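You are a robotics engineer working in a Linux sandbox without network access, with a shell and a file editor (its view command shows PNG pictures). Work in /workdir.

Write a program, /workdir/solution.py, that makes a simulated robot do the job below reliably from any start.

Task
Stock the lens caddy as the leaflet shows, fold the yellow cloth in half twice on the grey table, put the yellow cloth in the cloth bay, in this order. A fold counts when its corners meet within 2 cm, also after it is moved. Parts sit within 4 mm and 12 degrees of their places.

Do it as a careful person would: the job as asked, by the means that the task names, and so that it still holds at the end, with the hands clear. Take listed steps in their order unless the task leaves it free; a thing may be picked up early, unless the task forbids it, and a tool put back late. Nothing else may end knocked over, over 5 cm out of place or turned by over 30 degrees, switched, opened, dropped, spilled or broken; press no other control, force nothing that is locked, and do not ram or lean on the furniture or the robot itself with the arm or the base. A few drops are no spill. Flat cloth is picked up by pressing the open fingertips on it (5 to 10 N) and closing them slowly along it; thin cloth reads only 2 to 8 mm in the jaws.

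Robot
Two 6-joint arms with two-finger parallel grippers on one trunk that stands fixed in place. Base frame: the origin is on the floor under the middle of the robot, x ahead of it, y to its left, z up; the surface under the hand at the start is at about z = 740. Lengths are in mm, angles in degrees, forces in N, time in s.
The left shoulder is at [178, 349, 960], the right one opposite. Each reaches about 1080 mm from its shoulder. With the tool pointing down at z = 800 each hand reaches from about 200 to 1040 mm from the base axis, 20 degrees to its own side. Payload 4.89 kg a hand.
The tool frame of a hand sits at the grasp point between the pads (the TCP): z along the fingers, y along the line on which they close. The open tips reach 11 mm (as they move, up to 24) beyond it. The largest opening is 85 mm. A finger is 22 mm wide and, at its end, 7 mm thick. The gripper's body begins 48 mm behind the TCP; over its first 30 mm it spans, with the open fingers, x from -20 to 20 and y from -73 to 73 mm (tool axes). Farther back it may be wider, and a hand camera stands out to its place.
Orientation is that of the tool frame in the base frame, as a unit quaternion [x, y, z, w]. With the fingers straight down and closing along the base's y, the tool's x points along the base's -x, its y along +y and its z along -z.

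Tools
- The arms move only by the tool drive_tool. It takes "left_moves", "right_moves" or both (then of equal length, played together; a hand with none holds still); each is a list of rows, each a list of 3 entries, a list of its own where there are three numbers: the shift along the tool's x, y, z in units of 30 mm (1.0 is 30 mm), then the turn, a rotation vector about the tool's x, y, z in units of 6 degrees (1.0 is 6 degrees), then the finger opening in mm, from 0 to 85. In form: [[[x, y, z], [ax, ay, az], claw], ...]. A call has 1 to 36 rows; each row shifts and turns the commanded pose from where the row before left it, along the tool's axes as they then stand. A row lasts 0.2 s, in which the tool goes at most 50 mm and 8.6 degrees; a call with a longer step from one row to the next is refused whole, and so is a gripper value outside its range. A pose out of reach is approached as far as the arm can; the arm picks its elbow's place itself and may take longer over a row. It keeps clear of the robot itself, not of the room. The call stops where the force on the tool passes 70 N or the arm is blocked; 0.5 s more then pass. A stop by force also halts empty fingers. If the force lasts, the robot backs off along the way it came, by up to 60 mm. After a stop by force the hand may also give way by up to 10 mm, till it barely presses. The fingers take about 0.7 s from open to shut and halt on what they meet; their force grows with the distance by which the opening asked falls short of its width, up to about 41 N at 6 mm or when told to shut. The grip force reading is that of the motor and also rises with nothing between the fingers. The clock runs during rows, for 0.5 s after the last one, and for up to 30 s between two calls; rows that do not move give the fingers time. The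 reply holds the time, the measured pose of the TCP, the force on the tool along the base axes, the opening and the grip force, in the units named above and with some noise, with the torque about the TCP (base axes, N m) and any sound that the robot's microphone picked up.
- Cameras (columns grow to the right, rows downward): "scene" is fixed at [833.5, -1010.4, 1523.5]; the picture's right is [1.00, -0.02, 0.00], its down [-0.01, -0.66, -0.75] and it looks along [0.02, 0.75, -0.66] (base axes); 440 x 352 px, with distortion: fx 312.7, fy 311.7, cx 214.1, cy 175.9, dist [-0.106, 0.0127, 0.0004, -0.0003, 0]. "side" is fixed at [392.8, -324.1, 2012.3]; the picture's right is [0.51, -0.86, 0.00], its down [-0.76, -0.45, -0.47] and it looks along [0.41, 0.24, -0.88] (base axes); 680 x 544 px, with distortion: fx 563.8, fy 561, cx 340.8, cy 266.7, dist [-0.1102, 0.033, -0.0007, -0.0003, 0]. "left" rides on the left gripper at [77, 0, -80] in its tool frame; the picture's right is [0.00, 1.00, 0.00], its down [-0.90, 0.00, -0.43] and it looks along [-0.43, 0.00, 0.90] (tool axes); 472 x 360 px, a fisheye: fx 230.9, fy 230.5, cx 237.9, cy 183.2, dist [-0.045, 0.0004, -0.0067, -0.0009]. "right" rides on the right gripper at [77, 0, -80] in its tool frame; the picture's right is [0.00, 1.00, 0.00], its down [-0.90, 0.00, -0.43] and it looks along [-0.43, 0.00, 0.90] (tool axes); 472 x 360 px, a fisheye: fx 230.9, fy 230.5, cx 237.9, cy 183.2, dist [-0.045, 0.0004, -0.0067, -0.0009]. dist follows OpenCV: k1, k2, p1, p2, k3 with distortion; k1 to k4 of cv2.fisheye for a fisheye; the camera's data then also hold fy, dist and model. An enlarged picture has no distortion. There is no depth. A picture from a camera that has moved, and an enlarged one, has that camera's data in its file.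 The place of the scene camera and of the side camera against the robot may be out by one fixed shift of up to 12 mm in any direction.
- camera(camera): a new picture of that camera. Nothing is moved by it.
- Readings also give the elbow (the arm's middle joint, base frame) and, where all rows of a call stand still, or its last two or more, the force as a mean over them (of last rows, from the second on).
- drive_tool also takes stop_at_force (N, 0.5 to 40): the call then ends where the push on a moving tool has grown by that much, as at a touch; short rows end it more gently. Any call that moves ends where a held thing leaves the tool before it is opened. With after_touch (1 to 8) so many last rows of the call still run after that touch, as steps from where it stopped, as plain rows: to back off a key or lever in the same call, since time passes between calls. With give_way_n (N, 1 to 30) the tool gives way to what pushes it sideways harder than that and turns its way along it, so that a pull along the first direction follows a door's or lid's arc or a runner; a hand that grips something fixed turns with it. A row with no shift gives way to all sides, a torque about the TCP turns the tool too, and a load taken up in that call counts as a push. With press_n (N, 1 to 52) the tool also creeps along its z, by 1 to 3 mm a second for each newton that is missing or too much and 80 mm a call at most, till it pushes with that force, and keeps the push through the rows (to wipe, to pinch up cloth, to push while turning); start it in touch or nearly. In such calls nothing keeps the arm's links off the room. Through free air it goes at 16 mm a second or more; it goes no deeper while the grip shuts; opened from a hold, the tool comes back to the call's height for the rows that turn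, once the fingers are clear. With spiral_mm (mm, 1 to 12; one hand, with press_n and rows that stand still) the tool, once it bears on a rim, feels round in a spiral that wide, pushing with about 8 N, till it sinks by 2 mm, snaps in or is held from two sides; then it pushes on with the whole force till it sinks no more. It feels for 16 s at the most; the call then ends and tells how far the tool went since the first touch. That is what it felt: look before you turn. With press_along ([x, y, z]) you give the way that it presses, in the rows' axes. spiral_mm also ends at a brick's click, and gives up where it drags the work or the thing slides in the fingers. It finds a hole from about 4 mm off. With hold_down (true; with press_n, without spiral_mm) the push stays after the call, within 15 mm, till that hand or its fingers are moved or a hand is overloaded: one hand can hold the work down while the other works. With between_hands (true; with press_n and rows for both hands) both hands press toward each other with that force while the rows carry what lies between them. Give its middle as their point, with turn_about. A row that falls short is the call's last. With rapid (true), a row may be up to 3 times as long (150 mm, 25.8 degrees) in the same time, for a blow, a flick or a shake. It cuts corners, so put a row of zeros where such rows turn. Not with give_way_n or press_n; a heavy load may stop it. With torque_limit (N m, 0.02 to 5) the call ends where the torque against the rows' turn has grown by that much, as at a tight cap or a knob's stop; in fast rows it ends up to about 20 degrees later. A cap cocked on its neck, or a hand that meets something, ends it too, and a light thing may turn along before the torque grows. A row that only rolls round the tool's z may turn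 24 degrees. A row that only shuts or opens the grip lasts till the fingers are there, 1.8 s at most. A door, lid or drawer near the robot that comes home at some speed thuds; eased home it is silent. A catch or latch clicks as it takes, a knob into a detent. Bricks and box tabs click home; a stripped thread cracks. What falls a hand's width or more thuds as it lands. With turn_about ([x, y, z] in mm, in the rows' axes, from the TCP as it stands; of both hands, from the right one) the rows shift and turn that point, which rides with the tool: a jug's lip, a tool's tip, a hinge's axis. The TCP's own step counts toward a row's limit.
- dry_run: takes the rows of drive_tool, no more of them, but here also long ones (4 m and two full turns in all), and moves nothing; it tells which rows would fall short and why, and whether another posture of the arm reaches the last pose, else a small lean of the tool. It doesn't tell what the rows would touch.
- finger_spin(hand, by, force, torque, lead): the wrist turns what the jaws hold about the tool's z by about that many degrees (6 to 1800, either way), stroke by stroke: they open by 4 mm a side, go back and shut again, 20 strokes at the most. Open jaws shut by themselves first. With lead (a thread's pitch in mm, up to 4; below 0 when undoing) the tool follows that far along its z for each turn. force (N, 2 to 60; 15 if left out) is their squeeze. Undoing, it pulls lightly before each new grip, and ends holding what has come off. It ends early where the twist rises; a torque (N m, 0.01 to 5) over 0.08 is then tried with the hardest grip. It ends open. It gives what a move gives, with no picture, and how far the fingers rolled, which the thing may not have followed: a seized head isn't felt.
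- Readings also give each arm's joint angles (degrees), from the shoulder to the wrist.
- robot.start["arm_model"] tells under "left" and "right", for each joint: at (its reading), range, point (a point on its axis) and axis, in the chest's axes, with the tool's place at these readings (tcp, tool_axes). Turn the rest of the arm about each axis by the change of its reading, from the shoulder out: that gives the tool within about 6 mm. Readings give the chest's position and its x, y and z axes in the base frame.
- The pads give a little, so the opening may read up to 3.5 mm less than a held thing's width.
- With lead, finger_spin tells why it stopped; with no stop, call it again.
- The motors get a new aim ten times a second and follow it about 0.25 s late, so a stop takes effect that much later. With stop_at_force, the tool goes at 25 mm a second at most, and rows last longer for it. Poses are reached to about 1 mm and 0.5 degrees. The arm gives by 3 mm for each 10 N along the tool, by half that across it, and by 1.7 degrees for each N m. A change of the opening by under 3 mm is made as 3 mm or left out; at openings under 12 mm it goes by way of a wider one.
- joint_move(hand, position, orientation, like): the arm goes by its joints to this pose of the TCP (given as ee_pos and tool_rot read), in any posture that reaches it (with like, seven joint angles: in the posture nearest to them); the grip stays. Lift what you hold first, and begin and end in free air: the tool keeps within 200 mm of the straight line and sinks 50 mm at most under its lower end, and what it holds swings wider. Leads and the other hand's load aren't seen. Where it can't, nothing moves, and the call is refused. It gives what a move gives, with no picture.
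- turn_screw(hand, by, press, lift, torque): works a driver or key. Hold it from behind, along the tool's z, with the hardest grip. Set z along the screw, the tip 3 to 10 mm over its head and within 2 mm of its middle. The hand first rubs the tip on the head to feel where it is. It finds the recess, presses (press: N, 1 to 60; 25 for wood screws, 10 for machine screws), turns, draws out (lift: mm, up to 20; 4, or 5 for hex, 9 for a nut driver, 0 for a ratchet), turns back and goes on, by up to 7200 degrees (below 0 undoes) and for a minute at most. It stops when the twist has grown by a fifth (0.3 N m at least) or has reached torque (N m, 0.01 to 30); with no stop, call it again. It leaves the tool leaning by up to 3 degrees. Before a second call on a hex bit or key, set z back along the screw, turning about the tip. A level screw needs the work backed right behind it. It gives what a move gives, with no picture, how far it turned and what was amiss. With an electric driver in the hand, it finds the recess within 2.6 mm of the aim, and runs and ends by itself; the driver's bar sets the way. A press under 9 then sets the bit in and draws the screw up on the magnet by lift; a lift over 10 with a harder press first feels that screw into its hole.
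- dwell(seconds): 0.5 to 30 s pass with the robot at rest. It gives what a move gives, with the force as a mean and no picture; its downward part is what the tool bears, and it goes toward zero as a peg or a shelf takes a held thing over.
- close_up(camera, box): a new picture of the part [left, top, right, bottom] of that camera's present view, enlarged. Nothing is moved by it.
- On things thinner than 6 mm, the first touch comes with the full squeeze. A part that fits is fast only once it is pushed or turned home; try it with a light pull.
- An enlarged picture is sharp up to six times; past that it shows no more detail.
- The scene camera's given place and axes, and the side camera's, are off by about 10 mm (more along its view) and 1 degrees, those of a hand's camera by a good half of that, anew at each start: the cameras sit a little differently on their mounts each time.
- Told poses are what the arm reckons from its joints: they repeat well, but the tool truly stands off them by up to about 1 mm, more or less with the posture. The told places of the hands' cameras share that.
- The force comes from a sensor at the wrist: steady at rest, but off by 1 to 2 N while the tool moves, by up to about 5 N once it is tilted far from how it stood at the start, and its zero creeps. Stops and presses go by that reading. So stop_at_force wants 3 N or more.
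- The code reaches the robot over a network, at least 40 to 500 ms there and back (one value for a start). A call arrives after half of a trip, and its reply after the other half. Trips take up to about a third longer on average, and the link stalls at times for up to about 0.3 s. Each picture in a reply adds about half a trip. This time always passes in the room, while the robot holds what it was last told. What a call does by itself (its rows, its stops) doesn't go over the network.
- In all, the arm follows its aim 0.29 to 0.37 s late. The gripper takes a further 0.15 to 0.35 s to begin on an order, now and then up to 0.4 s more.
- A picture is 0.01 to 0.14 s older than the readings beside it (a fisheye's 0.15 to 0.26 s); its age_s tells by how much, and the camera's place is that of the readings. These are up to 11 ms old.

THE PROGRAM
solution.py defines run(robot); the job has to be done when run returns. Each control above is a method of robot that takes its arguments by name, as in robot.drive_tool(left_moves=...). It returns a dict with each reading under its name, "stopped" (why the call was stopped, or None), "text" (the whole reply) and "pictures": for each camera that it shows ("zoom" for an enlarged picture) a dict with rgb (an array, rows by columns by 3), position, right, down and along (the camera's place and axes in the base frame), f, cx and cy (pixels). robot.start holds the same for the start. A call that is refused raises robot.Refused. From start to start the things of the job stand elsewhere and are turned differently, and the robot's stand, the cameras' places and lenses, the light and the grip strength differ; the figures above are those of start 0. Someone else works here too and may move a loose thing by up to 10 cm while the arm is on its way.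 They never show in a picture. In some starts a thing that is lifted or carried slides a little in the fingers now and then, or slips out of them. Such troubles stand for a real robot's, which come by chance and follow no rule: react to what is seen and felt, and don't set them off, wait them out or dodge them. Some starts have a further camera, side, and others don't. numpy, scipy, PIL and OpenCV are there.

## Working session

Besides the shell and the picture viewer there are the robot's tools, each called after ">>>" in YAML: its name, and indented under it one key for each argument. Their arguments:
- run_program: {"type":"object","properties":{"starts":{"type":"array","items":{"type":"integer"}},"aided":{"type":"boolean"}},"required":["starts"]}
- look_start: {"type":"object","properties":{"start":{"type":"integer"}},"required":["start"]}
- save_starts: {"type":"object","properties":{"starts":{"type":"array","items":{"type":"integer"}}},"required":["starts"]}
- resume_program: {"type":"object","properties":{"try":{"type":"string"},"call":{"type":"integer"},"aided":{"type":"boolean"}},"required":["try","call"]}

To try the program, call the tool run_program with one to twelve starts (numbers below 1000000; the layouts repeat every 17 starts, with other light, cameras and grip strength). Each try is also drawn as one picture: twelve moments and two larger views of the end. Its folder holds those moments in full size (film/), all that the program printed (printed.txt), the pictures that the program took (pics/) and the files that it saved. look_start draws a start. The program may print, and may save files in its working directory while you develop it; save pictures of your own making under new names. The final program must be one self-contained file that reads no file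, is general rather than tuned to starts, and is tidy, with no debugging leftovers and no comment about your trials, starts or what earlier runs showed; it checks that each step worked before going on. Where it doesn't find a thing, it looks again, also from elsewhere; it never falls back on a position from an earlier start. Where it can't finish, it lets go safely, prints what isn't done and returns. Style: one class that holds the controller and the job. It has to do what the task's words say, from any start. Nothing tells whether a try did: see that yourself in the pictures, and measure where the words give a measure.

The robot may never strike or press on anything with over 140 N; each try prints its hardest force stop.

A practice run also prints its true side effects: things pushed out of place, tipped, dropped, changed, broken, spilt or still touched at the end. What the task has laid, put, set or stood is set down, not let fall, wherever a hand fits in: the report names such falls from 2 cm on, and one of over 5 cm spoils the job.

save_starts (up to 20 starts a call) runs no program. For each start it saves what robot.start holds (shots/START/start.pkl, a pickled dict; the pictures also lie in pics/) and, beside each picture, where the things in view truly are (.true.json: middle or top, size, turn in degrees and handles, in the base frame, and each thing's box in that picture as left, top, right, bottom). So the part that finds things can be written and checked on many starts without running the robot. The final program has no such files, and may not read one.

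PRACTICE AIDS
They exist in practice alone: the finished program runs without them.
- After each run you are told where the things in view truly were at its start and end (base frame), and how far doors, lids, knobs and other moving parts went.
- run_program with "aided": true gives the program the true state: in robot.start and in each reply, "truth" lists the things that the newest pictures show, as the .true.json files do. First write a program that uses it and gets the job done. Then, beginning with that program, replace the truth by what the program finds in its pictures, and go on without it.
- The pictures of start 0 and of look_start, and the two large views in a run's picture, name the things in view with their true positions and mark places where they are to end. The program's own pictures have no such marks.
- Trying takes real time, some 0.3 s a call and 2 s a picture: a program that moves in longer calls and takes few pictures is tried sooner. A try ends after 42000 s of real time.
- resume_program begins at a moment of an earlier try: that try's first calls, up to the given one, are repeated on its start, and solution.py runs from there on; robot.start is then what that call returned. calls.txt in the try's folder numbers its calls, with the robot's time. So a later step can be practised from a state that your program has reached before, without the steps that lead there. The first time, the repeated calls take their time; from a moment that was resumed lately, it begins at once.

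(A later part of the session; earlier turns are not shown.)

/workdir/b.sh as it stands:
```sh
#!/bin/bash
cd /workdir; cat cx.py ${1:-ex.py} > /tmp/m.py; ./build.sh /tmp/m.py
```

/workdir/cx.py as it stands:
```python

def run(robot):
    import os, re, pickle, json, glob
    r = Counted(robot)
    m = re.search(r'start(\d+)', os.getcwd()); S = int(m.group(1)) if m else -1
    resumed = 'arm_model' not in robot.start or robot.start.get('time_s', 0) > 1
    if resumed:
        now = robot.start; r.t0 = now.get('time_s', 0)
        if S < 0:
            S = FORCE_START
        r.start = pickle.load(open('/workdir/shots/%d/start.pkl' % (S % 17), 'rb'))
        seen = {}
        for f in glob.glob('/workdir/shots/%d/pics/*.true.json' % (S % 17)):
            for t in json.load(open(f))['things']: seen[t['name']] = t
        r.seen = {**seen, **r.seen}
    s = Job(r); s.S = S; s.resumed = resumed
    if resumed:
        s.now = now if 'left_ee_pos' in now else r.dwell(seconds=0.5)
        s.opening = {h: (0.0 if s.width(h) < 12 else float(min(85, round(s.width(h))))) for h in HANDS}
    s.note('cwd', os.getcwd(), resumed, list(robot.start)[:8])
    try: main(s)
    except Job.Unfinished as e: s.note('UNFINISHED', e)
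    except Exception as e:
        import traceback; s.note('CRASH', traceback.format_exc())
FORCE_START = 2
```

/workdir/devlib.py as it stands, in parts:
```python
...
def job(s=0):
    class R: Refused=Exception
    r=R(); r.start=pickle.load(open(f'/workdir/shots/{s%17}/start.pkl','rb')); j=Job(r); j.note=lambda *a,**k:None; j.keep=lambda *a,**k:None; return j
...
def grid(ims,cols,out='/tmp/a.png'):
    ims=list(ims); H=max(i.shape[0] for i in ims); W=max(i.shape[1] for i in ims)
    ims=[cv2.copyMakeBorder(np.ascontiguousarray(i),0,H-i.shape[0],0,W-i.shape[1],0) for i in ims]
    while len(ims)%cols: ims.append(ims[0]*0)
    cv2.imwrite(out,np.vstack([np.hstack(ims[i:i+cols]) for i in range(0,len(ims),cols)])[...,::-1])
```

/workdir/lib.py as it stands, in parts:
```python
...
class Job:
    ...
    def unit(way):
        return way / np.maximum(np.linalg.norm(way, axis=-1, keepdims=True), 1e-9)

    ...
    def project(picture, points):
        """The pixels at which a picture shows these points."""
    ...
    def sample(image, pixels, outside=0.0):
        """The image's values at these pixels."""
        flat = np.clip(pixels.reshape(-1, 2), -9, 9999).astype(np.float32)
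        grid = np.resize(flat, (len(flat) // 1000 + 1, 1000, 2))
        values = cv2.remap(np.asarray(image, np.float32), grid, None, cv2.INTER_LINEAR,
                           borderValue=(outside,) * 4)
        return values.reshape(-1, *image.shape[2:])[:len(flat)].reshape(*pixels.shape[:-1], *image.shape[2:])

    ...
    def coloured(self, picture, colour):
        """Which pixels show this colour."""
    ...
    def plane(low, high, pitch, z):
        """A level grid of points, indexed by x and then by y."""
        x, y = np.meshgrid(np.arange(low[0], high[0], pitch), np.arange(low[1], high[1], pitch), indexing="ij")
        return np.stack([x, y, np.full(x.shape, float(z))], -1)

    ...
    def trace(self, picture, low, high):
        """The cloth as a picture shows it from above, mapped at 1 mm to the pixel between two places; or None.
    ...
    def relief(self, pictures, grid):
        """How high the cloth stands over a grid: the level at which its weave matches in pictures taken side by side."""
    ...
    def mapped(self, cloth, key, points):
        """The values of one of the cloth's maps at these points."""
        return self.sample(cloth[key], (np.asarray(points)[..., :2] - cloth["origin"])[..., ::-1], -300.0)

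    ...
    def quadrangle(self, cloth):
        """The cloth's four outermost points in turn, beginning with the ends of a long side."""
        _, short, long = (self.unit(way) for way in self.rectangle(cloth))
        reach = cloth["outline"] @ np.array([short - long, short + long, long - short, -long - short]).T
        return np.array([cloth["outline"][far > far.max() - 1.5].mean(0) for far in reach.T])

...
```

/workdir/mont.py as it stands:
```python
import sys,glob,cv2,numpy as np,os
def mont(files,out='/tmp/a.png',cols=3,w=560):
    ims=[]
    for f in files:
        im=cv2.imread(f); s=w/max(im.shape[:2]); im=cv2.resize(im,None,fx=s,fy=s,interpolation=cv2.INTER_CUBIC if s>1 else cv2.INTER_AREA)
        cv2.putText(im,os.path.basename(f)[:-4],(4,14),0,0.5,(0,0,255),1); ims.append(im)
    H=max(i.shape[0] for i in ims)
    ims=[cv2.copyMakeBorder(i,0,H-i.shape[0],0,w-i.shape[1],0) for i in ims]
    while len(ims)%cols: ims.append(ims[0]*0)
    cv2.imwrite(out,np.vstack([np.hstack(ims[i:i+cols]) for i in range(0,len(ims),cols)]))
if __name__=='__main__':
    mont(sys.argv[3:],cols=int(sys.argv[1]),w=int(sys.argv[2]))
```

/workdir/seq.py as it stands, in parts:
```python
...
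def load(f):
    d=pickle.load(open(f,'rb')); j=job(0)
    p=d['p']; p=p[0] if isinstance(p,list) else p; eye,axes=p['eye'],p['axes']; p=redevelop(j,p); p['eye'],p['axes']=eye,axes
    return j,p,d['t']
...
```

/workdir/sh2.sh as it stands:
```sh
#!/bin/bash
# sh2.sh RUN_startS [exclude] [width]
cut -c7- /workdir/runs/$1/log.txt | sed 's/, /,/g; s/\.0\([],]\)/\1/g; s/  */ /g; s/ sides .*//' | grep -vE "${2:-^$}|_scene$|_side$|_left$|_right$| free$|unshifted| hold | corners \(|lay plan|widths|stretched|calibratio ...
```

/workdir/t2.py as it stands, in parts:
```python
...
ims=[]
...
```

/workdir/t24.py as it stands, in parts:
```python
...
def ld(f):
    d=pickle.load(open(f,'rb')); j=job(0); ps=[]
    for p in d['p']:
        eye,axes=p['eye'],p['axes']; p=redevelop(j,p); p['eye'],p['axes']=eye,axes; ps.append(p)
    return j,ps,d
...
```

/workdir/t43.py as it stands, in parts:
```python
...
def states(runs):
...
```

```bash
cd /workdir && cat devlib.py && ls runs/043_start*/k*_cloth.pkl | wc -l && ./sh2.sh 045_start8 'CL|SAVED' 220 | tail -60
```

```text
import pickle,glob,sys
from lib import *
np.set_printoptions(precision=2,suppress=True,linewidth=200)
def job(s=0):
    class R: Refused=Exception
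    r=R(); r.start=pickle.load(open(f'/workdir/shots/{s%17}/start.pkl','rb')); j=Job(r); j.note=lambda *a,**k:None; j.keep=lambda *a,**k:None; return j
def redevelop(j,pic,opening=85,mount=None):
    h=pic['hand']
    if mount is not None: j.mount[h]=np.array(mount)
    A=np.array([pic['right'],pic['down'],pic['along']]).T
    A0=np.array([[0,1,0],[-.9031,0,-.4294],[-.4294,0,.9031]]).T
    R=Rotation.from_matrix(A@A0.T); p=pic['position']-R.apply(CAMERA_PLACE)
    y,pi,ro=(R*FINGERS_DOWN.inv()).as_euler('ZYX',degrees=True); j.skews[h]=[]
    return j.develop(h,{k:v for k,v in pic.items() if k not in ('eye','axes')},np.r_[p,y,-pi,ro],pic.get('opening',opening))
def draw(j,pic,shape,body,k=1):
    im=cv2.resize(pic['rgb'],None,fx=k,fy=k,interpolation=cv2.INTER_CUBIC); pts,_,_=shape(pic,body)
    for u in (j.project(pic,body[0]+body[1].apply(pts))+.5)*k-.5: cv2.circle(im,(int(u[0]*16),int(u[1]*16)),14,(255,0,255),-1,cv2.LINE_AA,4)
    return im
def grid(ims,cols,out='/tmp/a.png'):
    ims=list(ims); H=max(i.shape[0] for i in ims); W=max(i.shape[1] for i in ims)
    ims=[cv2.copyMakeBorder(np.ascontiguousarray(i),0,H-i.shape[0],0,W-i.shape[1],0) for i in ims]
    while len(ims)%cols: ims.append(ims[0]*0)
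    cv2.imwrite(out,np.vstack([np.hstack(ims[i:i+cols]) for i in range(0,len(ims),cols)])[...,::-1])
296
 0.0 c0 cwd /workdir/runs/045_start8 False ['stopped','text','time_s','left_ee_pos','left_tool_rot','left_force','left_moment','left_gripper_width']
 78.0 c36 n001 edge [452.7,-150,740] [462,-640] 1.00 0.84
 78.0 c36 EDGE ERR -4.33
 84.5 c43 PAIRS spread ab 93 cd 149 | ad 179 bc 140 | ac 232 bd 112
 84.5 c43 near side [[609.4,-17.5],[550.2,-215.8]] [8.3,60.9] 207.03 0.25
 103.2 c50 stop stopped in row 4 (right hand): the force on the tool changed by as much as was asked; the commanded pose now l
 106.1 c51 pinched left [621.5,-53.1,767.4,-165.2,-0.2,-0.4] [4.4,-15.5,3] 2.00 right [618,-212.7,765.5,-147.2,-0.4,0.3] [-6.1,10.6,1.1] 2.00
 115.2 c54 stop stopped in row 18 (right hand): the force on the tool changed by as much as was asked; the commanded pose now 
 127.0 c57 laid True 2.00 2.00
 152.6 c70 PAIRS spread ab 175 cd 124 | ad 202 bc 248 | ac 298 bd 125
 152.6 c70 near side [[538.9,-176.8],[609.4,-411.5]] [1.2,2.6] 245.07 0.62
 169.1 c78 pinched left [558.4,-210.1,765.5,10.4,-0.1,0.1] [3.4,-16.4,1.1] 2.30 right [609.5,-371.5,764.9,22.1,0.3,-0.2] [-5.7,14.2,0.5] 2.00
 175.8 c81 stop stopped in row 6 (left hand): the force on the tool changed by as much as was asked; the commanded pose now li
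 187.0 c84 laid True 2.30 2.00
 207.2 c97 PAIRS spread ab 238 cd 246 | ad 235 bc 247 | ac 337 bd 345
 207.2 c97 near side [[498.8,86.1],[503.2,-159.2]] [2,2.3] 245.27 1.01
 209.2 c98 slide right 0.37 [623.6,-35,754.1,1,0,0] [557.4,-40.7,754.1,0,0,0]
 221.3 c105 slid [0.4,0.9,-0.9,-0.2,-0.1,-0] [1,1,4.4]
 222.6 c106 stop stopped in row 4 (right hand): the held thing left the tool; the commanded pose is now the measured one
 230.9 c115 PAIRS offered ab 242 cd 249 | ad 229 bc 244 | ac 337 bd 344
 232.8 c116 fold 0.00 [[-16.4,82.5],[-16.8,-160.5]] [452.7,-39,0,-90,-0,40] [452.7,-39,0,90,-0,-40]
 248.4 c126 PAIRS under ab 242 cd 249 | ad 229 bc 244 | ac 337 bd 344
 251.3 c130 PAIRS risen ab 236 cd 244 | ad 229 bc 239 | ac 332 bd 338
 255.1 c134 PAIRS shut ab 238 cd 245 | ad 236 bc 238 | ac 334 bd 342
 255.1 c134 clamped left 1.60 22.20 [4.3,-0.4,4.8] right 1.60 22.90 [-0.5,-0.1,2.9]
 260.3 c138 PAIRS hang ab 248 cd 254 | ad 230 bc 239 | ac 337 bd 349
 266.5 c142 PAIRS look ab 209 cd 209 | ad 241 bc 240 | ac 319 bd 318
 266.5 c144 free corners [492.5,82.3] [489.5,-156.9] err [-3.5,0.7,1] [-1.5,-1.1,1]
 271.8 c148 PAIRS look ab 70 cd 70 | ad 241 bc 238 | ac 249 bd 249
 271.8 c150 free corners [490.7,83.2] [488.6,-157.6] err [-1.7,-0.2,1] [-0.6,-0.4,1]
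 275.8 c154 PAIRS placed ab 24 cd 26 | ad 241 bc 239 | ac 241 bd 241
 278.0 c158 PAIRS opened ab 28 cd 26 | ad 242 bc 238 | ac 242 bd 240
 280.9 c162 PAIRS drawn ab 6 cd 4 | ad 242 bc 242 | ac 244 bd 240
 297.3 c171 PAIRS FOLD1 ab 6 cd 4 | ad 242 bc 242 | ac 244 bd 240
 297.3 c171 misfit [127.7,258.7] 1.82 0.52
 299.0 c172 slide right 0.31 [550.1,-39.9,754.1,-0.3,0,0] [602.7,-40,754.1,-0.3,0,0] [602.7,-40,754.1,87.6,0,0] [558.9,-44.5,754.1,87.6,0,0]
 314.4 c179 slid [1,0.1,-0.6,0.2,-0,0] [1.3,1.3,4.5]
 326.0 c189 PAIRS offered ab 13 cd 4 | ad 238 bc 244 | ac 240 bd 242
 327.7 c190 fold 8.67 [[-14.9,20.7],[-16.5,-102.8]] [452.7,-41,0,-96.5,7.6,40.4] [452.7,-41,0,96.5,7.6,-40.4]
 356.5 c202 PAIRS FOLD2 ab 13 cd 4 | ad 238 bc 244 | ac 240 bd 242
 356.5 c202 misfit [128.2,258.6] 2.88 0.51
 358.1 c203 slide right 1.06 [561.8,-44.5,754.1,87.6,0,0] [559.5,-43.1,754.1,88.2,0,0]
 369.4 c210 slid [0.6,0,-0.7,-0.4,-0.3,-0.2] [0.8,-0.6,4.5]
 370.8 c211 stop stopped in row 4 (right hand): the held thing left the tool; the commanded pose is now the measured one
 380.9 c219 PAIRS offered ab 17 cd 3 | ad 234 bc 244 | ac 236 bd 242
 382.5 c220 stow 10.33 [[-15.3,21.4],[-17.2,-99.4]] [437.4,21.4,0,95,8.6,-30.4] (array([808.43232378,218.21288152,754. ]),np.float64(-112.49583178874008),0)
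 396.1 c228 PAIRS under ab 16 cd 3 | ad 229 bc 240 | ac 231 bd 238
 398.6 c231 PAIRS risen ab 44 cd 3 | ad 229 bc 229 | ac 231 bd 227
 402.6 c234 PAIRS shut ab 54 cd 3 | ad 224 bc 238 | ac 227 bd 236
 402.6 c234 clamped left 2.30 3.30 [2.9,0.4,1.7]
 406.9 c237 PAIRS hang ab 66 cd 4 | ad 208 bc 230 | ac 210 bd 229
 412.1 c240 PAIRS wall ab 73 cd 4 | ad 172 bc 178 | ac 174 bd 178
 418.5 c243 PAIRS placed ab 71 cd 7 | ad 212 bc 223 | ac 217 bd 220
 420.6 c246 PAIRS opened ab 72 cd 7 | ad 206 bc 223 | ac 210 bd 220
 423.0 c249 PAIRS drawn ab 73 cd 7 | ad 207 bc 230 | ac 211 bd 228
 432.0 c257 PAIRS STOWED ab 73 cd 7 | ad 207 bc 230 | ac 211 bd 228
 432.0 c257 in bay [113.7,3.5] [-2.1,9.6,22.9,27]
```

```bash
cd /workdir && ./b.sh e18.py && cat > t60.py <<'E'
from t24 import *
from multiprocessing import Pool
def one(f):
    j,ps,d=ld(f)
    c=j.trace(ps[0],d['low'],d['high'])
    if c is None or c['area']<0.5: return None
    c['height']=j.relief(ps,c['grid'])
    c['f']=f; c['q']=np.array(d['t']['own_corners'],float)
    tone=j.sample(ps[0]['tone'],j.project(ps[0],c['grid'])); c['tone']=tone.astype(np.float16)
    for k in ('depth','rough','height'): c[k]=c[k].astype(np.float32)
    c['grid']=c['grid'].astype(np.float32)
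    return c
if __name__=='__main__':
    fs=sorted(glob.glob('runs/04[235]_start*/k*_cloth.pkl'))
    with Pool(2) as p: out=[c for c in p.map(one,fs,4) if c]
    pickle.dump(out,open('/tmp/states.pkl','wb')); print(len(fs),len(out))
E
time python3 t60.py
```

```text
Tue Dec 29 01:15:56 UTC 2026multiprocessing.pool.RemoteTraceback: 
"""
Traceback (most recent call last):
  File "/workdir/t60.py", line 5, in one
    c=j.trace(ps[0],d['low'],d['high'])
  File "/workdir/lib.py", line 1481, in trace
    grid = self.plane(low, high, 1.0, self.ground((low + high) / 2) + 2)
                                      ~~~~~~~~~~~^^^^^^^^^^^^^^^^^^
  File "/workdir/lib.py", line 1007, in ground
    local = self.caddy[1].inv().apply(np.r_[place[:2], TABLE_Z] - self.caddy[0])
            ~~~~~~~~~~^^^
TypeError: 'NoneType' object is not subscriptable
"""

The above exception was the direct cause of the following exception:

Traceback (most recent call last):
  File "/workdir/t60.py", line 15, in <module>
    with Pool(2) as p: out=[c for c in p.map(one,fs,4) if c]
                                       ~~~~~^^^^^^^^^^
TypeError: 'NoneType' object is not subscriptable

real	0m16.537s
user	0m31.858s
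sys	0m0.664s
```

```bash
cd /workdir && sed -i 's/    j,ps,d=ld(f)$/    j,ps,d=ld(f); j.ground=lambda p:740./' t60.py && time python3 t60.py
```

```text
432 313
real	3m2.994s
user	5m55.972s
sys	0m4.562s
```

```bash
cd /workdir && cat > t61.py <<'E'
from devlib import *
S=pickle.load(open('/tmp/states.pkl','rb')); j=job(0)
def feats(c,k):
    q=j.quadrangle(c); ends=np.array([q[k-1],q[k]]); along=j.unit(ends[1]-ends[0]); inw=along[::-1]*[1,-1]; inw*=np.sign(inw@(c['middle'][:2]-ends[0]))
    span=np.linalg.norm(ends[1]-ends[0]); line=np.linspace(ends[0],ends[1],41)
    dep=j.mapped(c,'depth',line)
    de=[];hs=[];ro=[];ang=[]
    base=np.percentile(c['height'][c['depth']>10],20)
    for e,sg in zip(ends,(-1,1)):
        o=c['outline']-e; o=o[np.linalg.norm(o,axis=1)<45]; a,b=o@(-inw),o@(sg*along)
        de.append(a.max()+b.max()-(a+b).max())
        g=j.plane((5,5),(40,40),2.,0).reshape(-1,3)[:,:2]@np.array([inw,-sg*along])+e
        ok=j.mapped(c,'depth',g)>4
        hs.append(np.percentile(j.mapped(c,'height',g)[ok],80)-base if ok.any() else 20); ro.append(np.percentile(j.mapped(c,'rough',g),95))
        ang.append(j.mapped(c,'depth',e+30*inw-30*sg*along))
    band=line[3:-3,None]+np.arange(7,25,2)[:,None]*inw
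    hem=np.percentile(j.mapped(c,'height',band),80)-base; hr=np.percentile(j.mapped(c,'rough',band),95)
    d=np.linalg.norm(c['q'][None,:,:2]-ends[:,None],axis=-1); i=d.argmin(1)
    lab=d.min(1).max() if (i[0]-i[1])%2 else 99
    return [lab,span,dep.max(),-dep.min(),max(de),max(hs),max(ro)*1000,min(ang),hem,hr*1000,c['area'],c['q'][i,2].max()-740]
if __name__=='__main__':
    F=np.array([feats(c,k)+[n,k] for n,c in enumerate(S) for k in range(4)]); np.save('/tmp/F.npy',F)
    names='lab span bulge hollow deficit cornerH cornerR depth30 hem hemR area z'.split()
    good=F[:,0]<7; bad=F[:,0]>12; print(len(F),good.sum(),bad.sum())
    for i,n in enumerate(names): print('%8s'%n,np.percentile(F[good,i],[1,5,25,50,75,95,99]),np.percentile(F[bad&(abs(F[:,1]-246)<12),i],[1,5,25,50,75,95,99]))
E
python3 t61.py
```

```text
Traceback (most recent call last):
  File "/workdir/t61.py", line 22, in <module>
    F=np.array([feats(c,k)+[n,k] for n,c in enumerate(S) for k in range(4)]); np.save('/tmp/F.npy',F)
                ~~~~~^^^^^
  File "/workdir/t61.py", line 15, in feats
    ang.append(j.mapped(c,'depth',e+30*inw-30*sg*along))
               ~~~~~~~~^^^^^^^^^^^^^^^^^^^^^^^^^^^^^^^^
  File "/workdir/lib.py", line 1520, in mapped
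    return self.sample(cloth[key], (np.asarray(points)[..., :2] - cloth["origin"])[..., ::-1], -300.0)
           ~~~~~~~~~~~^^^^^^^^^^^^^^^^^^^^^^^^^^^^^^^^^^^^^^^^^^^^^^^^^^^^^^^^^^^^^^^^^^^^^^^^^^^^^^^^
  File "/workdir/lib.py", line 441, in sample
    return values.reshape(-1, *image.shape[2:])[:len(flat)].reshape(*pixels.shape[:-1], *image.shape[2:])
           ~~~~~~~~~~~~~~~~~~~~~~~~~~~~~~~~~~~~~~~~~~~~~~~~~~~~~~~~^^^^^^^^^^^^^^^^^^^^^^^^^^^^^^^^^^^^^^
TypeError: reshape() takes exactly 1 argument (0 given)
```

```bash
cd /workdir && sed -i "s/ang.append(j.mapped(c,'depth',e+30\*inw-30\*sg\*along))/ang.append(j.mapped(c,'depth',[e+30*inw-30*sg*along])[0])/" t61.py && python3 t61.py
```

```text
1252 652 554
     lab [1.57 1.81 2.45 3.19 3.94 5.57 6.64] [ 12.35  17.37  17.9   21.41  35.07  99.   122.09]
    span [204.48 222.71 240.76 244.78 247.92 249.8  251.3 ] [234.89 238.5  244.56 245.63 247.31 254.83 256.07]
   bulge [ 1.82  2.69  4.5   5.64  7.78 11.34 14.73] [ 1.97  2.57  5.45 12.59 19.84 21.72 31.72]
  hollow [-1.62 -1.59 -1.47 -1.22  1.16  8.92 17.3 ] [-1.63 -1.6  -1.47 -1.29  2.61 13.92 16.87]
 deficit [ 3.62  4.52  5.78  7.42  9.28 14.01 20.9 ] [ 2.9   3.69  7.44 10.36 13.34 24.64 33.66]
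 cornerH [ 0.    0.    3.61  4.58  6.61 12.16 16.75] [ 0.    0.    4.78  6.11  7.41 12.89 19.63]
 cornerR [ 2.61  3.91  6.05 11.21 16.47 36.4  52.07] [ 3.31  5.58  9.11 12.76 16.7  38.48 46.32]
 depth30 [12.69 19.13 26.99 29.52 31.05 32.37 33.45] [ 8.4  19.71 27.11 28.59 30.38 31.26 32.21]
     hem [ 0.    0.    1.64  2.49  3.31  6.24 10.99] [ 0.    0.    3.44  5.03  9.96 13.28 16.38]
    hemR [ 1.53  2.09  4.29  6.74  9.26 19.43 39.14] [ 2.25  5.25  7.54  9.65 12.62 24.04 46.99]
    area [0.51 0.66 0.92 0.96 0.98 1.   1.01] [0.51 0.51 0.82 0.94 0.98 0.98 0.99]
       z [ 1.  1.  1.  4.  8. 12. 16.] [ 1.  1.  2.  3.  5. 14. 25.]
```

```bash
cd /workdir && cat > t62.py <<'E'
from t61 import *
F=np.load('/tmp/F.npy')
keep=[n for n in range(len(S)) if n==0 or np.abs(S[n]['q']-S[n-1]['q']).max()>4]
F=F[np.isin(F[:,-2],keep)]; np.save('/tmp/F2.npy',F)
names='lab span bulge hollow deficit cornerH cornerR depth30 hem hemR area z'.split()
def tile(r,T=(330,130)):
    c=S[int(r[-2])]; k=int(r[-1]); q=j.quadrangle(c); ends=np.array([q[k-1],q[k]]); along=j.unit(ends[1]-ends[0]); inw=along[::-1]*[1,-1]; inw*=np.sign(inw@(c['middle'][:2]-ends[0]))
    g=j.plane((-25,-150),(85,150),1.,0)[...,:2]@np.array([inw,along])+ends.mean(0)
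    c['sh']=c['tone'][...,:2].astype(np.float32).mean(-1); sh=j.mapped(c,'sh',g); m=j.mapped(c,'depth',g)>0
    lo,hi=np.percentile(sh[m],[1,99.5]); a=np.clip((sh-lo)/(hi-lo+.1)+.1,0,1)*255
    a=np.repeat(a[...,None],3,-1).astype(np.uint8); a[~m]=(60,60,120)
    b=cv2.applyColorMap(np.clip((j.mapped(c,'height',g)+2)/16*255,0,255).astype(np.uint8),cv2.COLORMAP_TURBO)[...,::-1].copy(); b[~m]=128
    for p in c['q']:
        u=np.array([along,inw])@(p[:2]-ends.mean(0))+[150,25]; cv2.circle(a,tuple(int(v) for v in u),3,(255,0,0),-1)
    cv2.putText(a,' '.join('%d'%v for v in r[:10]),(2,12),0,.42,(255,255,0),1,cv2.LINE_AA)
    return np.vstack([a,b[10:75]])
if __name__=='__main__':
    good=F[:,0]<7; bad=F[:,0]>10; print(len(F),good.sum(),bad.sum())
    for i,n in enumerate(names): print('%8s'%n,np.percentile(F[good,i],[1,5,25,50,75,95,99]),np.percentile(F[bad&(abs(F[:,1]-246)<12),i],[1,5,25,50,75,95,99]))
    sel=F[(F[:,0]>7)&(abs(F[:,1]-246)<10)&(F[:,10]>.6)]; print(len(sel))
    grid([tile(r) for r in sel[:42]],6)
E
python3 t62.py
```

```text
824 428 368
     lab [1.51 1.93 2.77 3.5  4.13 5.57 6.33] [ 10.89  11.37  21.57  23.39  61.39 109.06 122.98]
    span [203.92 216.91 238.34 242.87 246.45 249.53 251.42] [234.69 235.47 239.81 244.77 248.97 255.41 256.61]
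   bulge [ 1.81  2.54  4.53  6.24  8.26 11.73 15.76] [ 1.99  2.52  4.09  6.53 12.9  27.07 38.65]
  hollow [-1.6  -1.58 -1.44 -1.16  2.33 10.33 17.22] [-1.59 -1.5  -1.31  0.38  6.6  14.82 18.19]
 deficit [ 3.38  4.62  6.94  8.42 10.28 14.65 21.36] [ 2.96  3.88  6.24  9.84 13.82 31.52 34.18]
 cornerH [ 0.    0.    3.43  4.77  7.26 12.33 17.93] [ 0.    0.    4.8   7.03 10.28 16.03 20.06]
 cornerR [ 2.69  4.2   7.19 11.76 19.13 36.14 52.32] [ 3.02  5.3  10.14 16.23 23.66 41.45 50.76]
 depth30 [11.31 18.35 26.73 29.47 31.05 32.76 33.64] [ 6.45 16.89 25.19 28.12 30.08 31.52 32.65]
     hem [ 0.    0.    1.31  2.61  3.83  6.44 10.62] [ 0.    0.    3.93  7.02 10.31 14.24 17.06]
    hemR [ 1.76  2.92  5.3   7.47 10.35 20.17 35.95] [ 2.28  4.25  7.98 11.81 16.16 30.14 53.27]
    area [0.52 0.65 0.89 0.95 0.98 1.   1.01] [0.51 0.51 0.75 0.86 0.93 0.98 1.01]
       z [ 1.  1.  1.  3.  6. 13. 16.] [ 1.   1.   1.   3.   7.  21.8 25. ]
84
```

View /tmp/a.png

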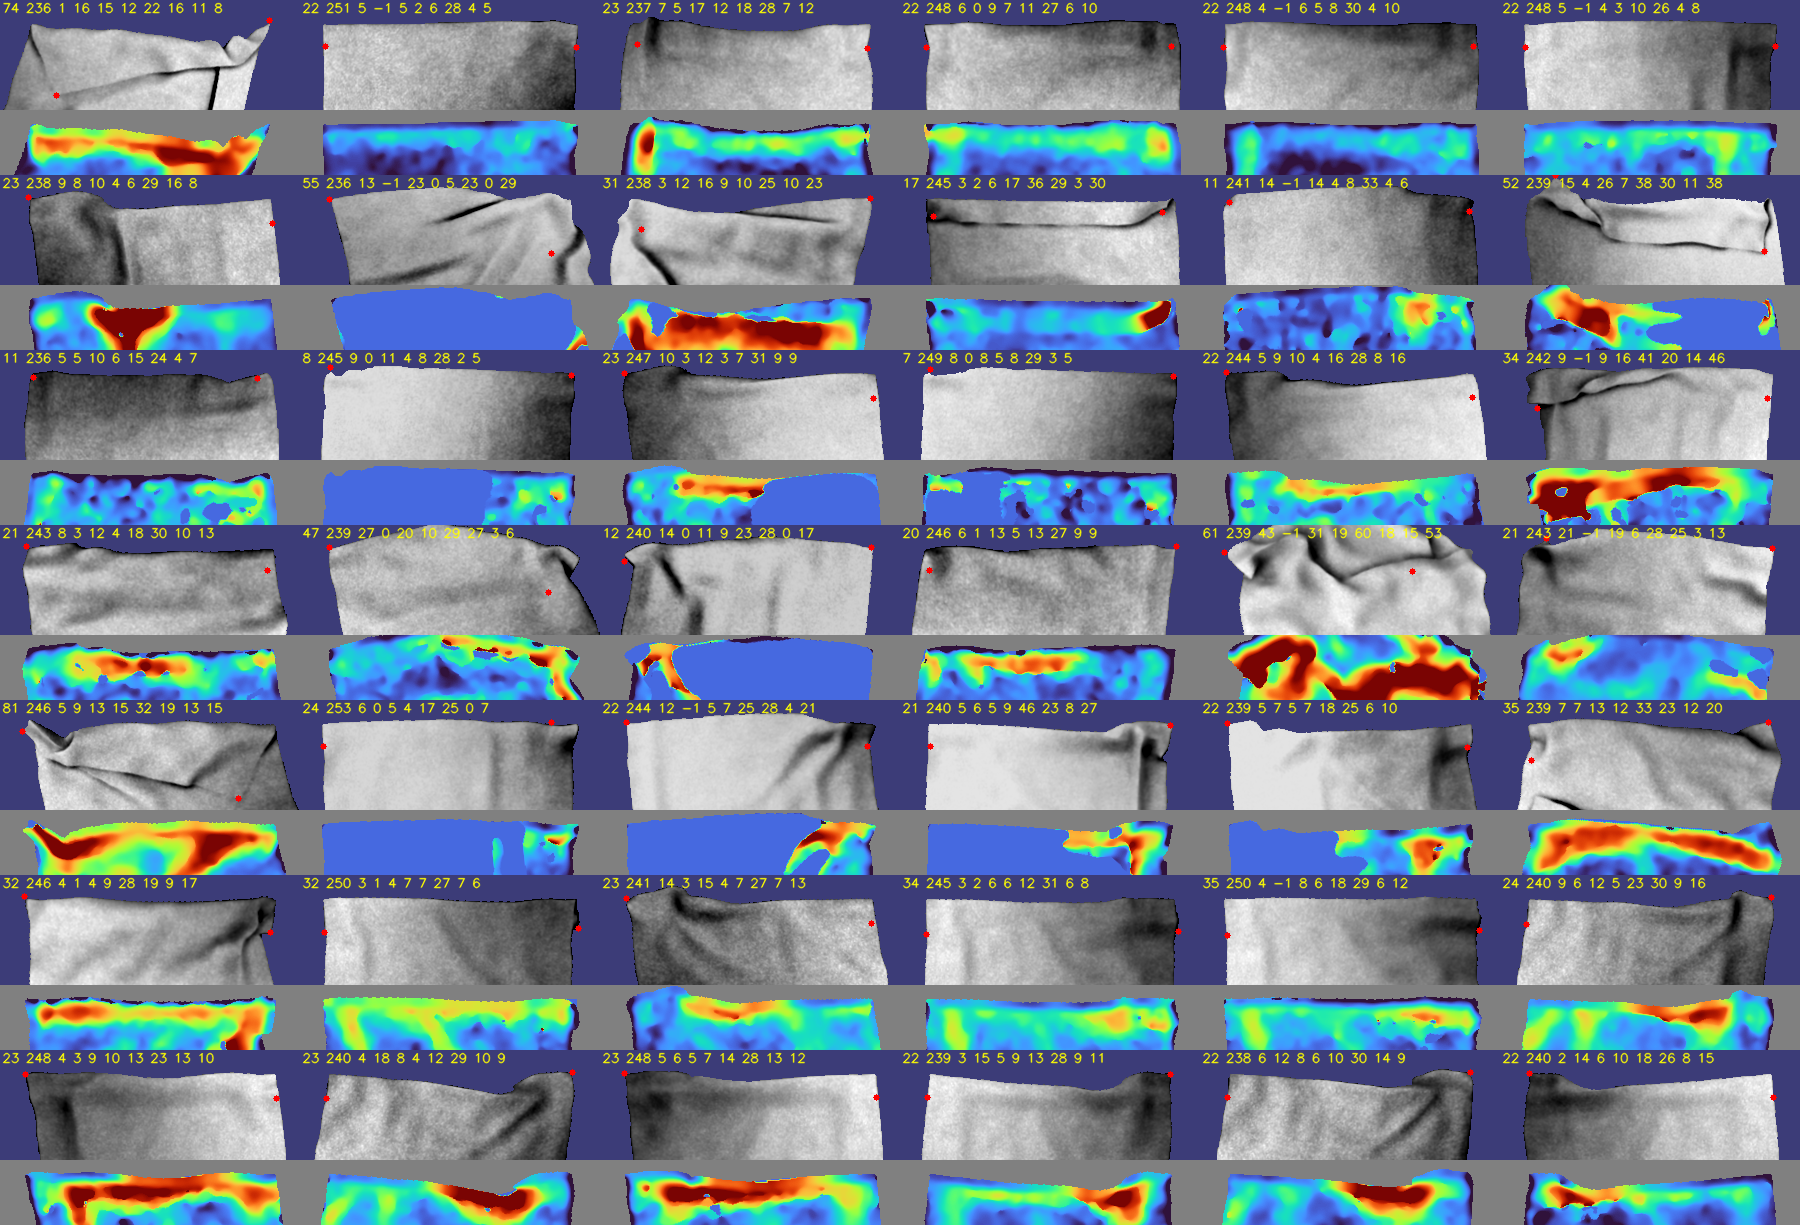

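```bash
cd /workdir && cat > t63.py <<'E'
from t62 import *
near=[]
for r in F:
    c=S[int(r[-2])]; q=j.quadrangle(c); near.append((int(r[-1])-np.argmin(q[:,0]+np.roll(q[:,0],1)))%4)
near=np.array(near); good=F[:,0]<8
for nm,m in (('near',near==0),('side',near%2==1),('far',near==2)):
    m=m&(F[:,10]>.6); print(nm,m.sum(),good[m].sum())
    for sp,de,hem,hr,ch,bow in ((8,12,5,20,10,12),(10,12,5,20,10,12),(10,14,5,20,10,12),(10,14,4,20,10,12),(10,14,6,25,12,14),(14,14,5,25,12,14),(14,16,6,30,15,16),(10,14,4,14,8,10)):
        p=m&(abs(F[:,1]-246)<sp)&(F[:,4]<de)&(F[:,8]<hem)&(F[:,9]<hr)&(F[:,5]<ch)&(np.maximum(F[:,2],F[:,3])<bow)
        print('  ',sp,de,hem,hr,ch,bow,'pass',p.sum(),'good',good[p].sum())
m=(near==0)&(F[:,10]>.6)
p=(abs(F[:,1]-246)<10)&(F[:,4]<14)&(F[:,8]<6)&(F[:,9]<25)&(F[:,5]<12)&(np.maximum(F[:,2],F[:,3])<14)
grid([tile(r) for r in list(F[m&p&~good])+list(F[m&~p&good])][:42],6)
E
python3 t63.py
```

```text
near 179 130
   8 12 5 20 10 12 pass 91 good 91
   10 12 5 20 10 12 pass 94 good 94
   10 14 5 20 10 12 pass 100 good 99
   10 14 4 20 10 12 pass 89 good 88
   10 14 6 25 12 14 pass 107 good 106
   14 14 5 25 12 14 pass 110 good 107
   14 16 6 30 15 16 pass 116 good 113
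   10 14 4 14 8 10 pass 77 good 77
side 358 207
   8 12 5 20 10 12 pass 131 good 125
   10 12 5 20 10 12 pass 140 good 134
   10 14 5 20 10 12 pass 150 good 142
   10 14 4 20 10 12 pass 128 good 126
   10 14 6 25 12 14 pass 168 good 159
   14 14 5 25 12 14 pass 166 good 155
   14 16 6 30 15 16 pass 187 good 173
   10 14 4 14 8 10 pass 111 good 109
far 179 90
   8 12 5 20 10 12 pass 38 good 36
   10 12 5 20 10 12 pass 45 good 42
   10 14 5 20 10 12 pass 48 good 45
   10 14 4 20 10 12 pass 42 good 41
   10 14 6 25 12 14 pass 56 good 53
   14 14 5 25 12 14 pass 65 good 61
   14 16 6 30 15 16 pass 68 good 64
   10 14 4 14 8 10 pass 33 good 32
```

View /tmp/a.png

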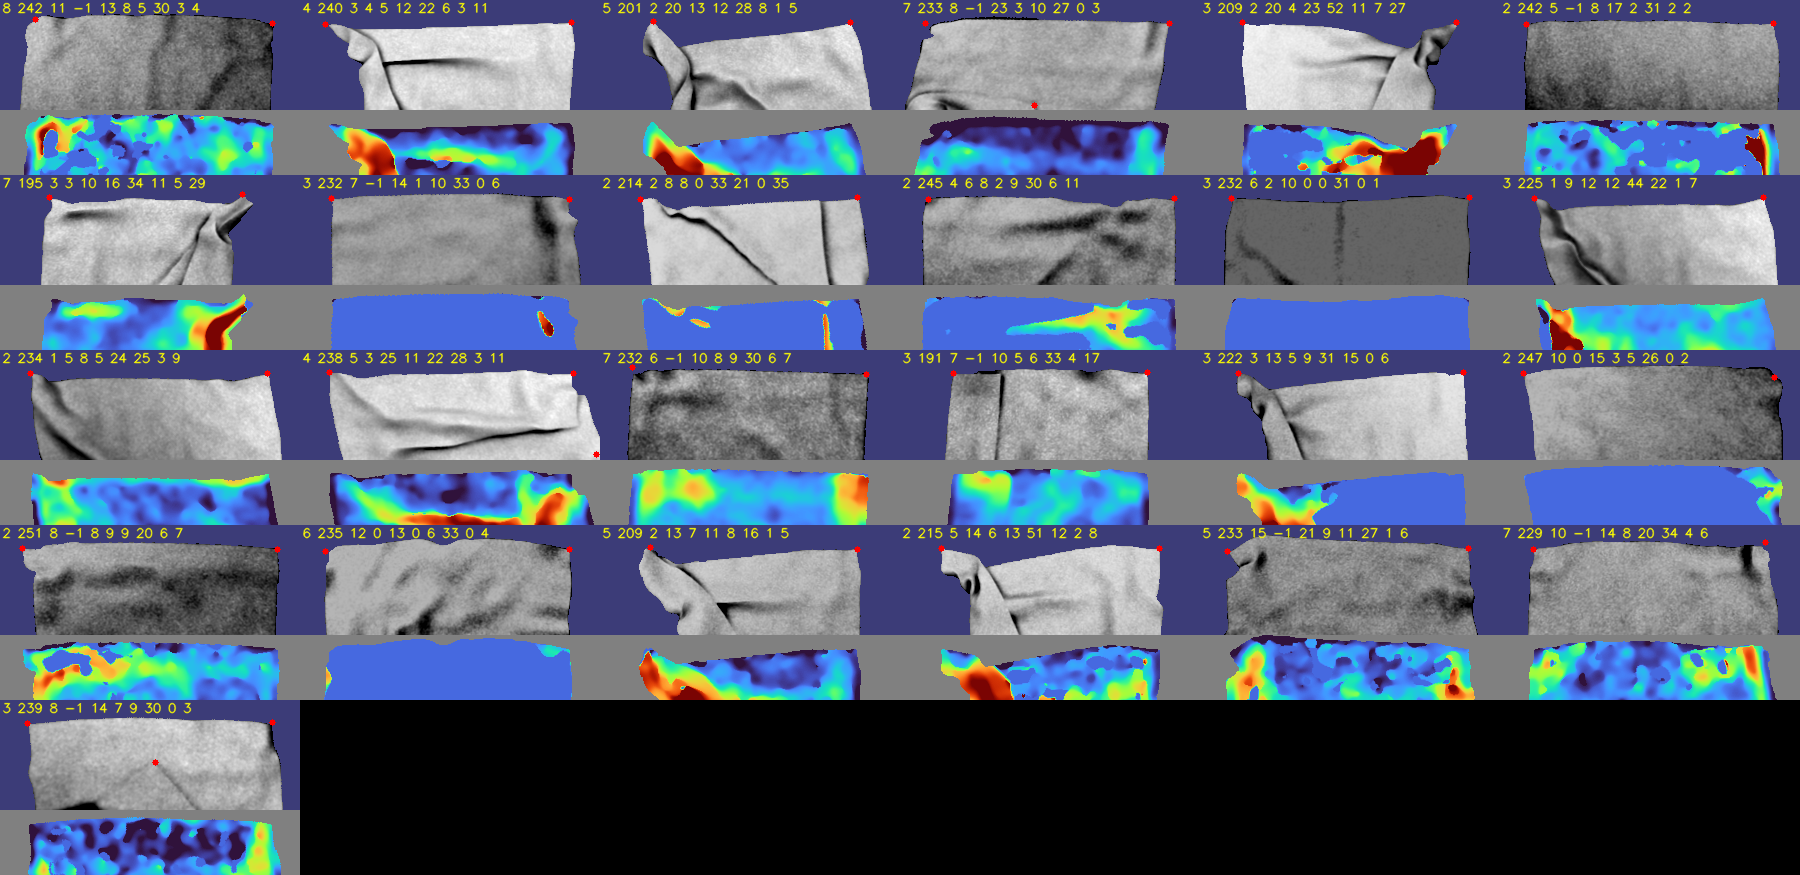

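```bash
cd /workdir && ls runs/045_start8/*.jpg | tail -32 | xargs -n1 basename | tr '\n' ' '; grep -E " CL " runs/045_start8/log.txt | tail -14 | cut -c7-150; python3 mont.py 4 440 $(ls runs/045_start8/n*_{under,risen,shut,hang}_{left,scene}.jpg | sort | tail -8)
```

```text
n027_look_left.jpg n028_look_right.jpg n029_look_scene.jpg n031_free.jpg n033_free.jpg n034_placed_left.jpg n035_placed_right.jpg n036_placed_scene.jpg n037_opened_left.jpg n038_opened_right.jpg n039_opened_scene.jpg n040_drawn_left.jpg n041_drawn_right.jpg n042_drawn_scene.jpg n044_offered_scene.jpg n046_unshifted.jpg n049_under_left.jpg n050_under_scene.jpg n051_risen_left.jpg n052_risen_scene.jpg n053_shut_left.jpg n054_shut_scene.jpg n055_hang_left.jpg n056_hang_scene.jpg n057_wall_left.jpg n058_wall_scene.jpg n059_placed_left.jpg n060_placed_scene.jpg n061_opened_left.jpg n062_opened_scene.jpg n063_drawn_left.jpg n064_drawn_scene.jpg  326.0 c189  CL STATE [[439, -100, 727], [435, -104, 739], [679, -114, 742], [677, -110, 741]] 750.00 0.49 sides [239.0,13.0,244.0,5.0] diag [24
 356.5 c202  CL STATE [[439, -100, 727], [435, -104, 739], [679, -114, 742], [677, -110, 741]] 750.00 0.49 sides [239.0,13.0,244.0,5.0] diag [24
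 368.0 c209  CL pressed [[439, -100, 727], [435, -104, 739], [679, -114, 742], [678, -110, 741]] 750.00 0.49 sides [240.0,13.0,244.0,4.0] diag [
 369.4 c210  CL slid [[439, -99, 725], [434, -103, 739], [677, -112, 742], [675, -109, 741]] 750.00 0.49 sides [237.0,15.0,243.0,4.0] diag [239.
 380.9 c219  CL STATE [[442, -97, 719], [433, -102, 733], [677, -112, 742], [675, -109, 741]] 750.00 0.50 sides [234.0,17.0,244.0,4.0] diag [237
 396.1 c228  CL under [[447, -96, 721], [437, -101, 733], [677, -112, 742], [675, -109, 741]] 752.00 0.48 sides [229.0,16.0,240.0,4.0] diag [232
 398.6 c231  CL risen [[448, -80, 729], [449, -103, 767], [677, -112, 742], [675, -109, 741]] 767.00 0.47 sides [229.0,44.0,230.0,4.0] diag [232
 402.6 c234  CL shut [[452, -73, 725], [438, -100, 770], [675, -112, 742], [673, -109, 741]] 770.00 0.48 sides [224.0,54.0,239.0,4.0] diag [227.
 406.9 c237  CL hang [[484, -49, 921], [501, -100, 960], [569, -118, 741], [567, -114, 741]] 960.00 0.21 sides [209.0,66.0,230.0,4.0] diag [211.
 412.1 c240  CL wall [[767, 81, 871], [705, 96, 908], [653, 55, 742], [657, 54, 741]] 908.00 0.25 sides [172.0,74.0,179.0,4.0] diag [174.0,179.0
 418.5 c243  CL placed [[818, 199, 750], [767, 245, 771], [658, 52, 742], [665, 52, 741]] 773.00 0.45 sides [212.0,72.0,224.0,7.0] diag [217.0,2
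 420.6 c246  CL opened [[815, 193, 751], [768, 246, 765], [658, 53, 742], [665, 52, 741]] 774.00 0.45 sides [206.0,72.0,223.0,7.0] diag [211.0,2
 423.0 c249  CL drawn [[816, 194, 751], [773, 253, 747], [658, 53, 742], [665, 52, 741]] 773.00 0.46 sides [208.0,73.0,231.0,7.0] diag [212.0,22
 432.0 c257  CL STATE [[816, 194, 751], [773, 253, 747], [658, 53, 742], [665, 52, 741]] 773.00 0.46 sides [208.0,73.0,231.0,7.0] diag [212.0,22
```

View /tmp/a.png

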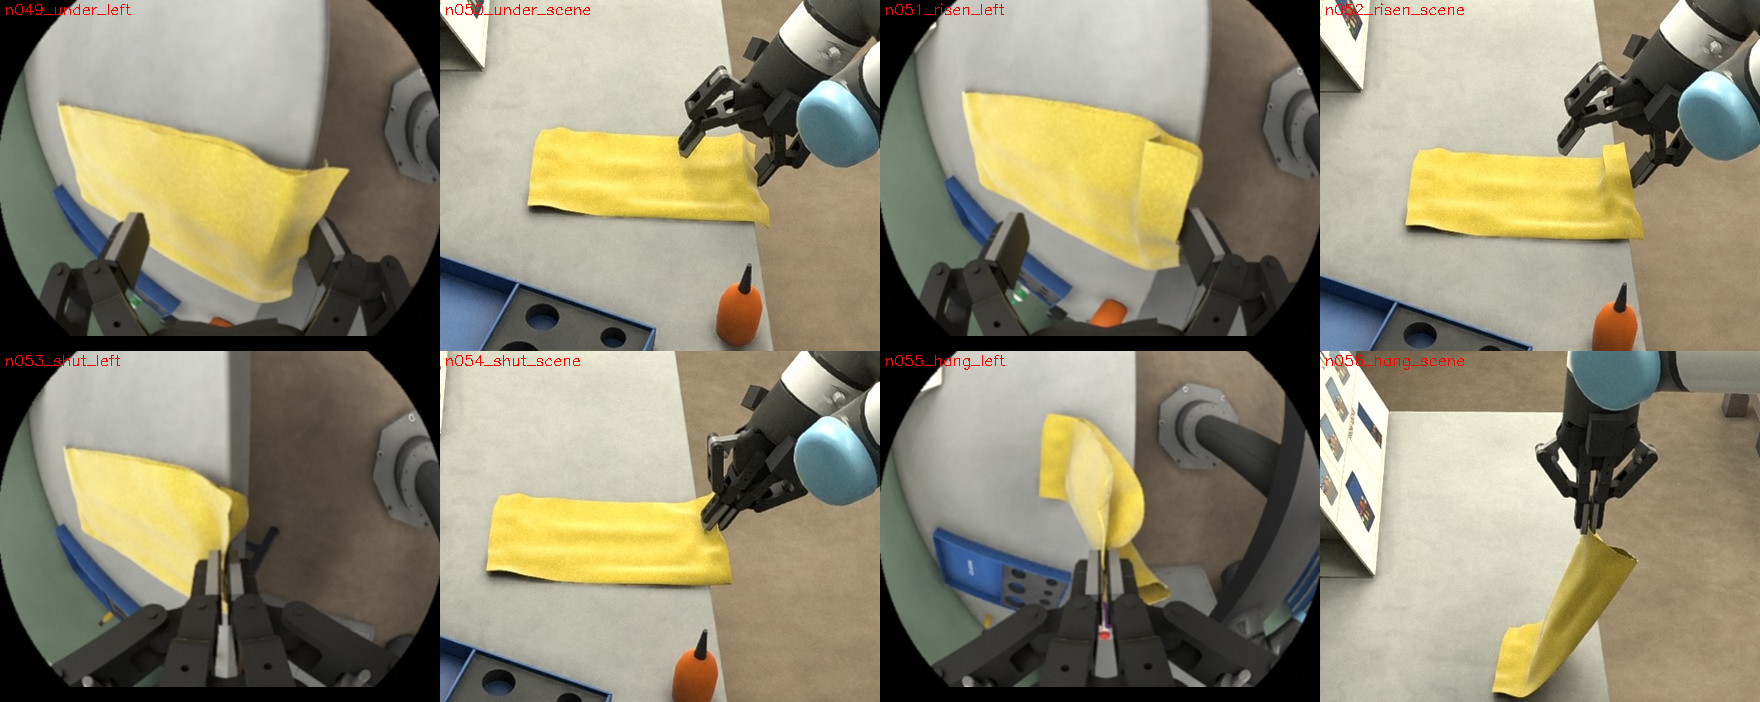

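```bash
cd /workdir && grep -h unshifted runs/04[35]_start*/log.txt | awk '{w=$(NF-1); n=$NF; if (w>=40+0.12*n) f++; t++} END {print t,f}'; for d in runs/04[35]_start*; do grep unshifted $d/log.txt | awk -v d=$d '{w=$(NF-1); n=$NF; if (w>=40+0.12*n) {c++; if (c<=3) print d"/"$4"_unshifted.jpg", w, n}}'; done > /tmp/fa.txt; cat /tmp/fa.txt | wc -l; cat > t64.py <<'E'
from devlib import *
j=job(0); ims=[]
for l in open('/tmp/fa.txt'):
    f,w,n=l.split(); rgb=cv2.imread(f)[...,::-1].astype(np.float32)
    shown=rgb.reshape(-1,3)
    grey = shown[(np.ptp(shown, axis=1) < 0.2 * shown.max(1)) & (shown @ [1, -1.84, 1] > 0) & (shown.max(1) < 250)]
    grey = grey[grey.sum(1) > 0.6 * np.percentile(grey.sum(1), 90)]; g=np.maximum(np.median(grey, 0), 30)
    p=dict(rgb=rgb,tone=cv2.GaussianBlur(rgb,(0,0),.7)/g.astype(np.float32)); p['hsv']=cv2.cvtColor(p['tone'],cv2.COLOR_RGB2HSV)
    old=j.coloured(p,'yellow'); h,s,v=np.moveaxis(p['hsv'],-1,0)
    glare=np.clip((rgb[...,:2].max(-1)-200)/35,0,1)
    new=((h-36)%360<32+14*glare)&(s>0.36-0.22*glare)&(v>.2)
    im=rgb.astype(np.uint8).copy(); im[new&~old]=(255,0,255); im[old&~new]=(0,0,255)
    cv2.putText(im,f[9:22]+' '+w+' '+n,(2,14),0,.55,(255,0,0),1,cv2.LINE_AA); ims.append(cv2.resize(im,None,fx=.66,fy=.66,interpolation=cv2.INTER_AREA))
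grid(ims[:30],6)
E
python3 t64.py
```

```text
587 89
14
```

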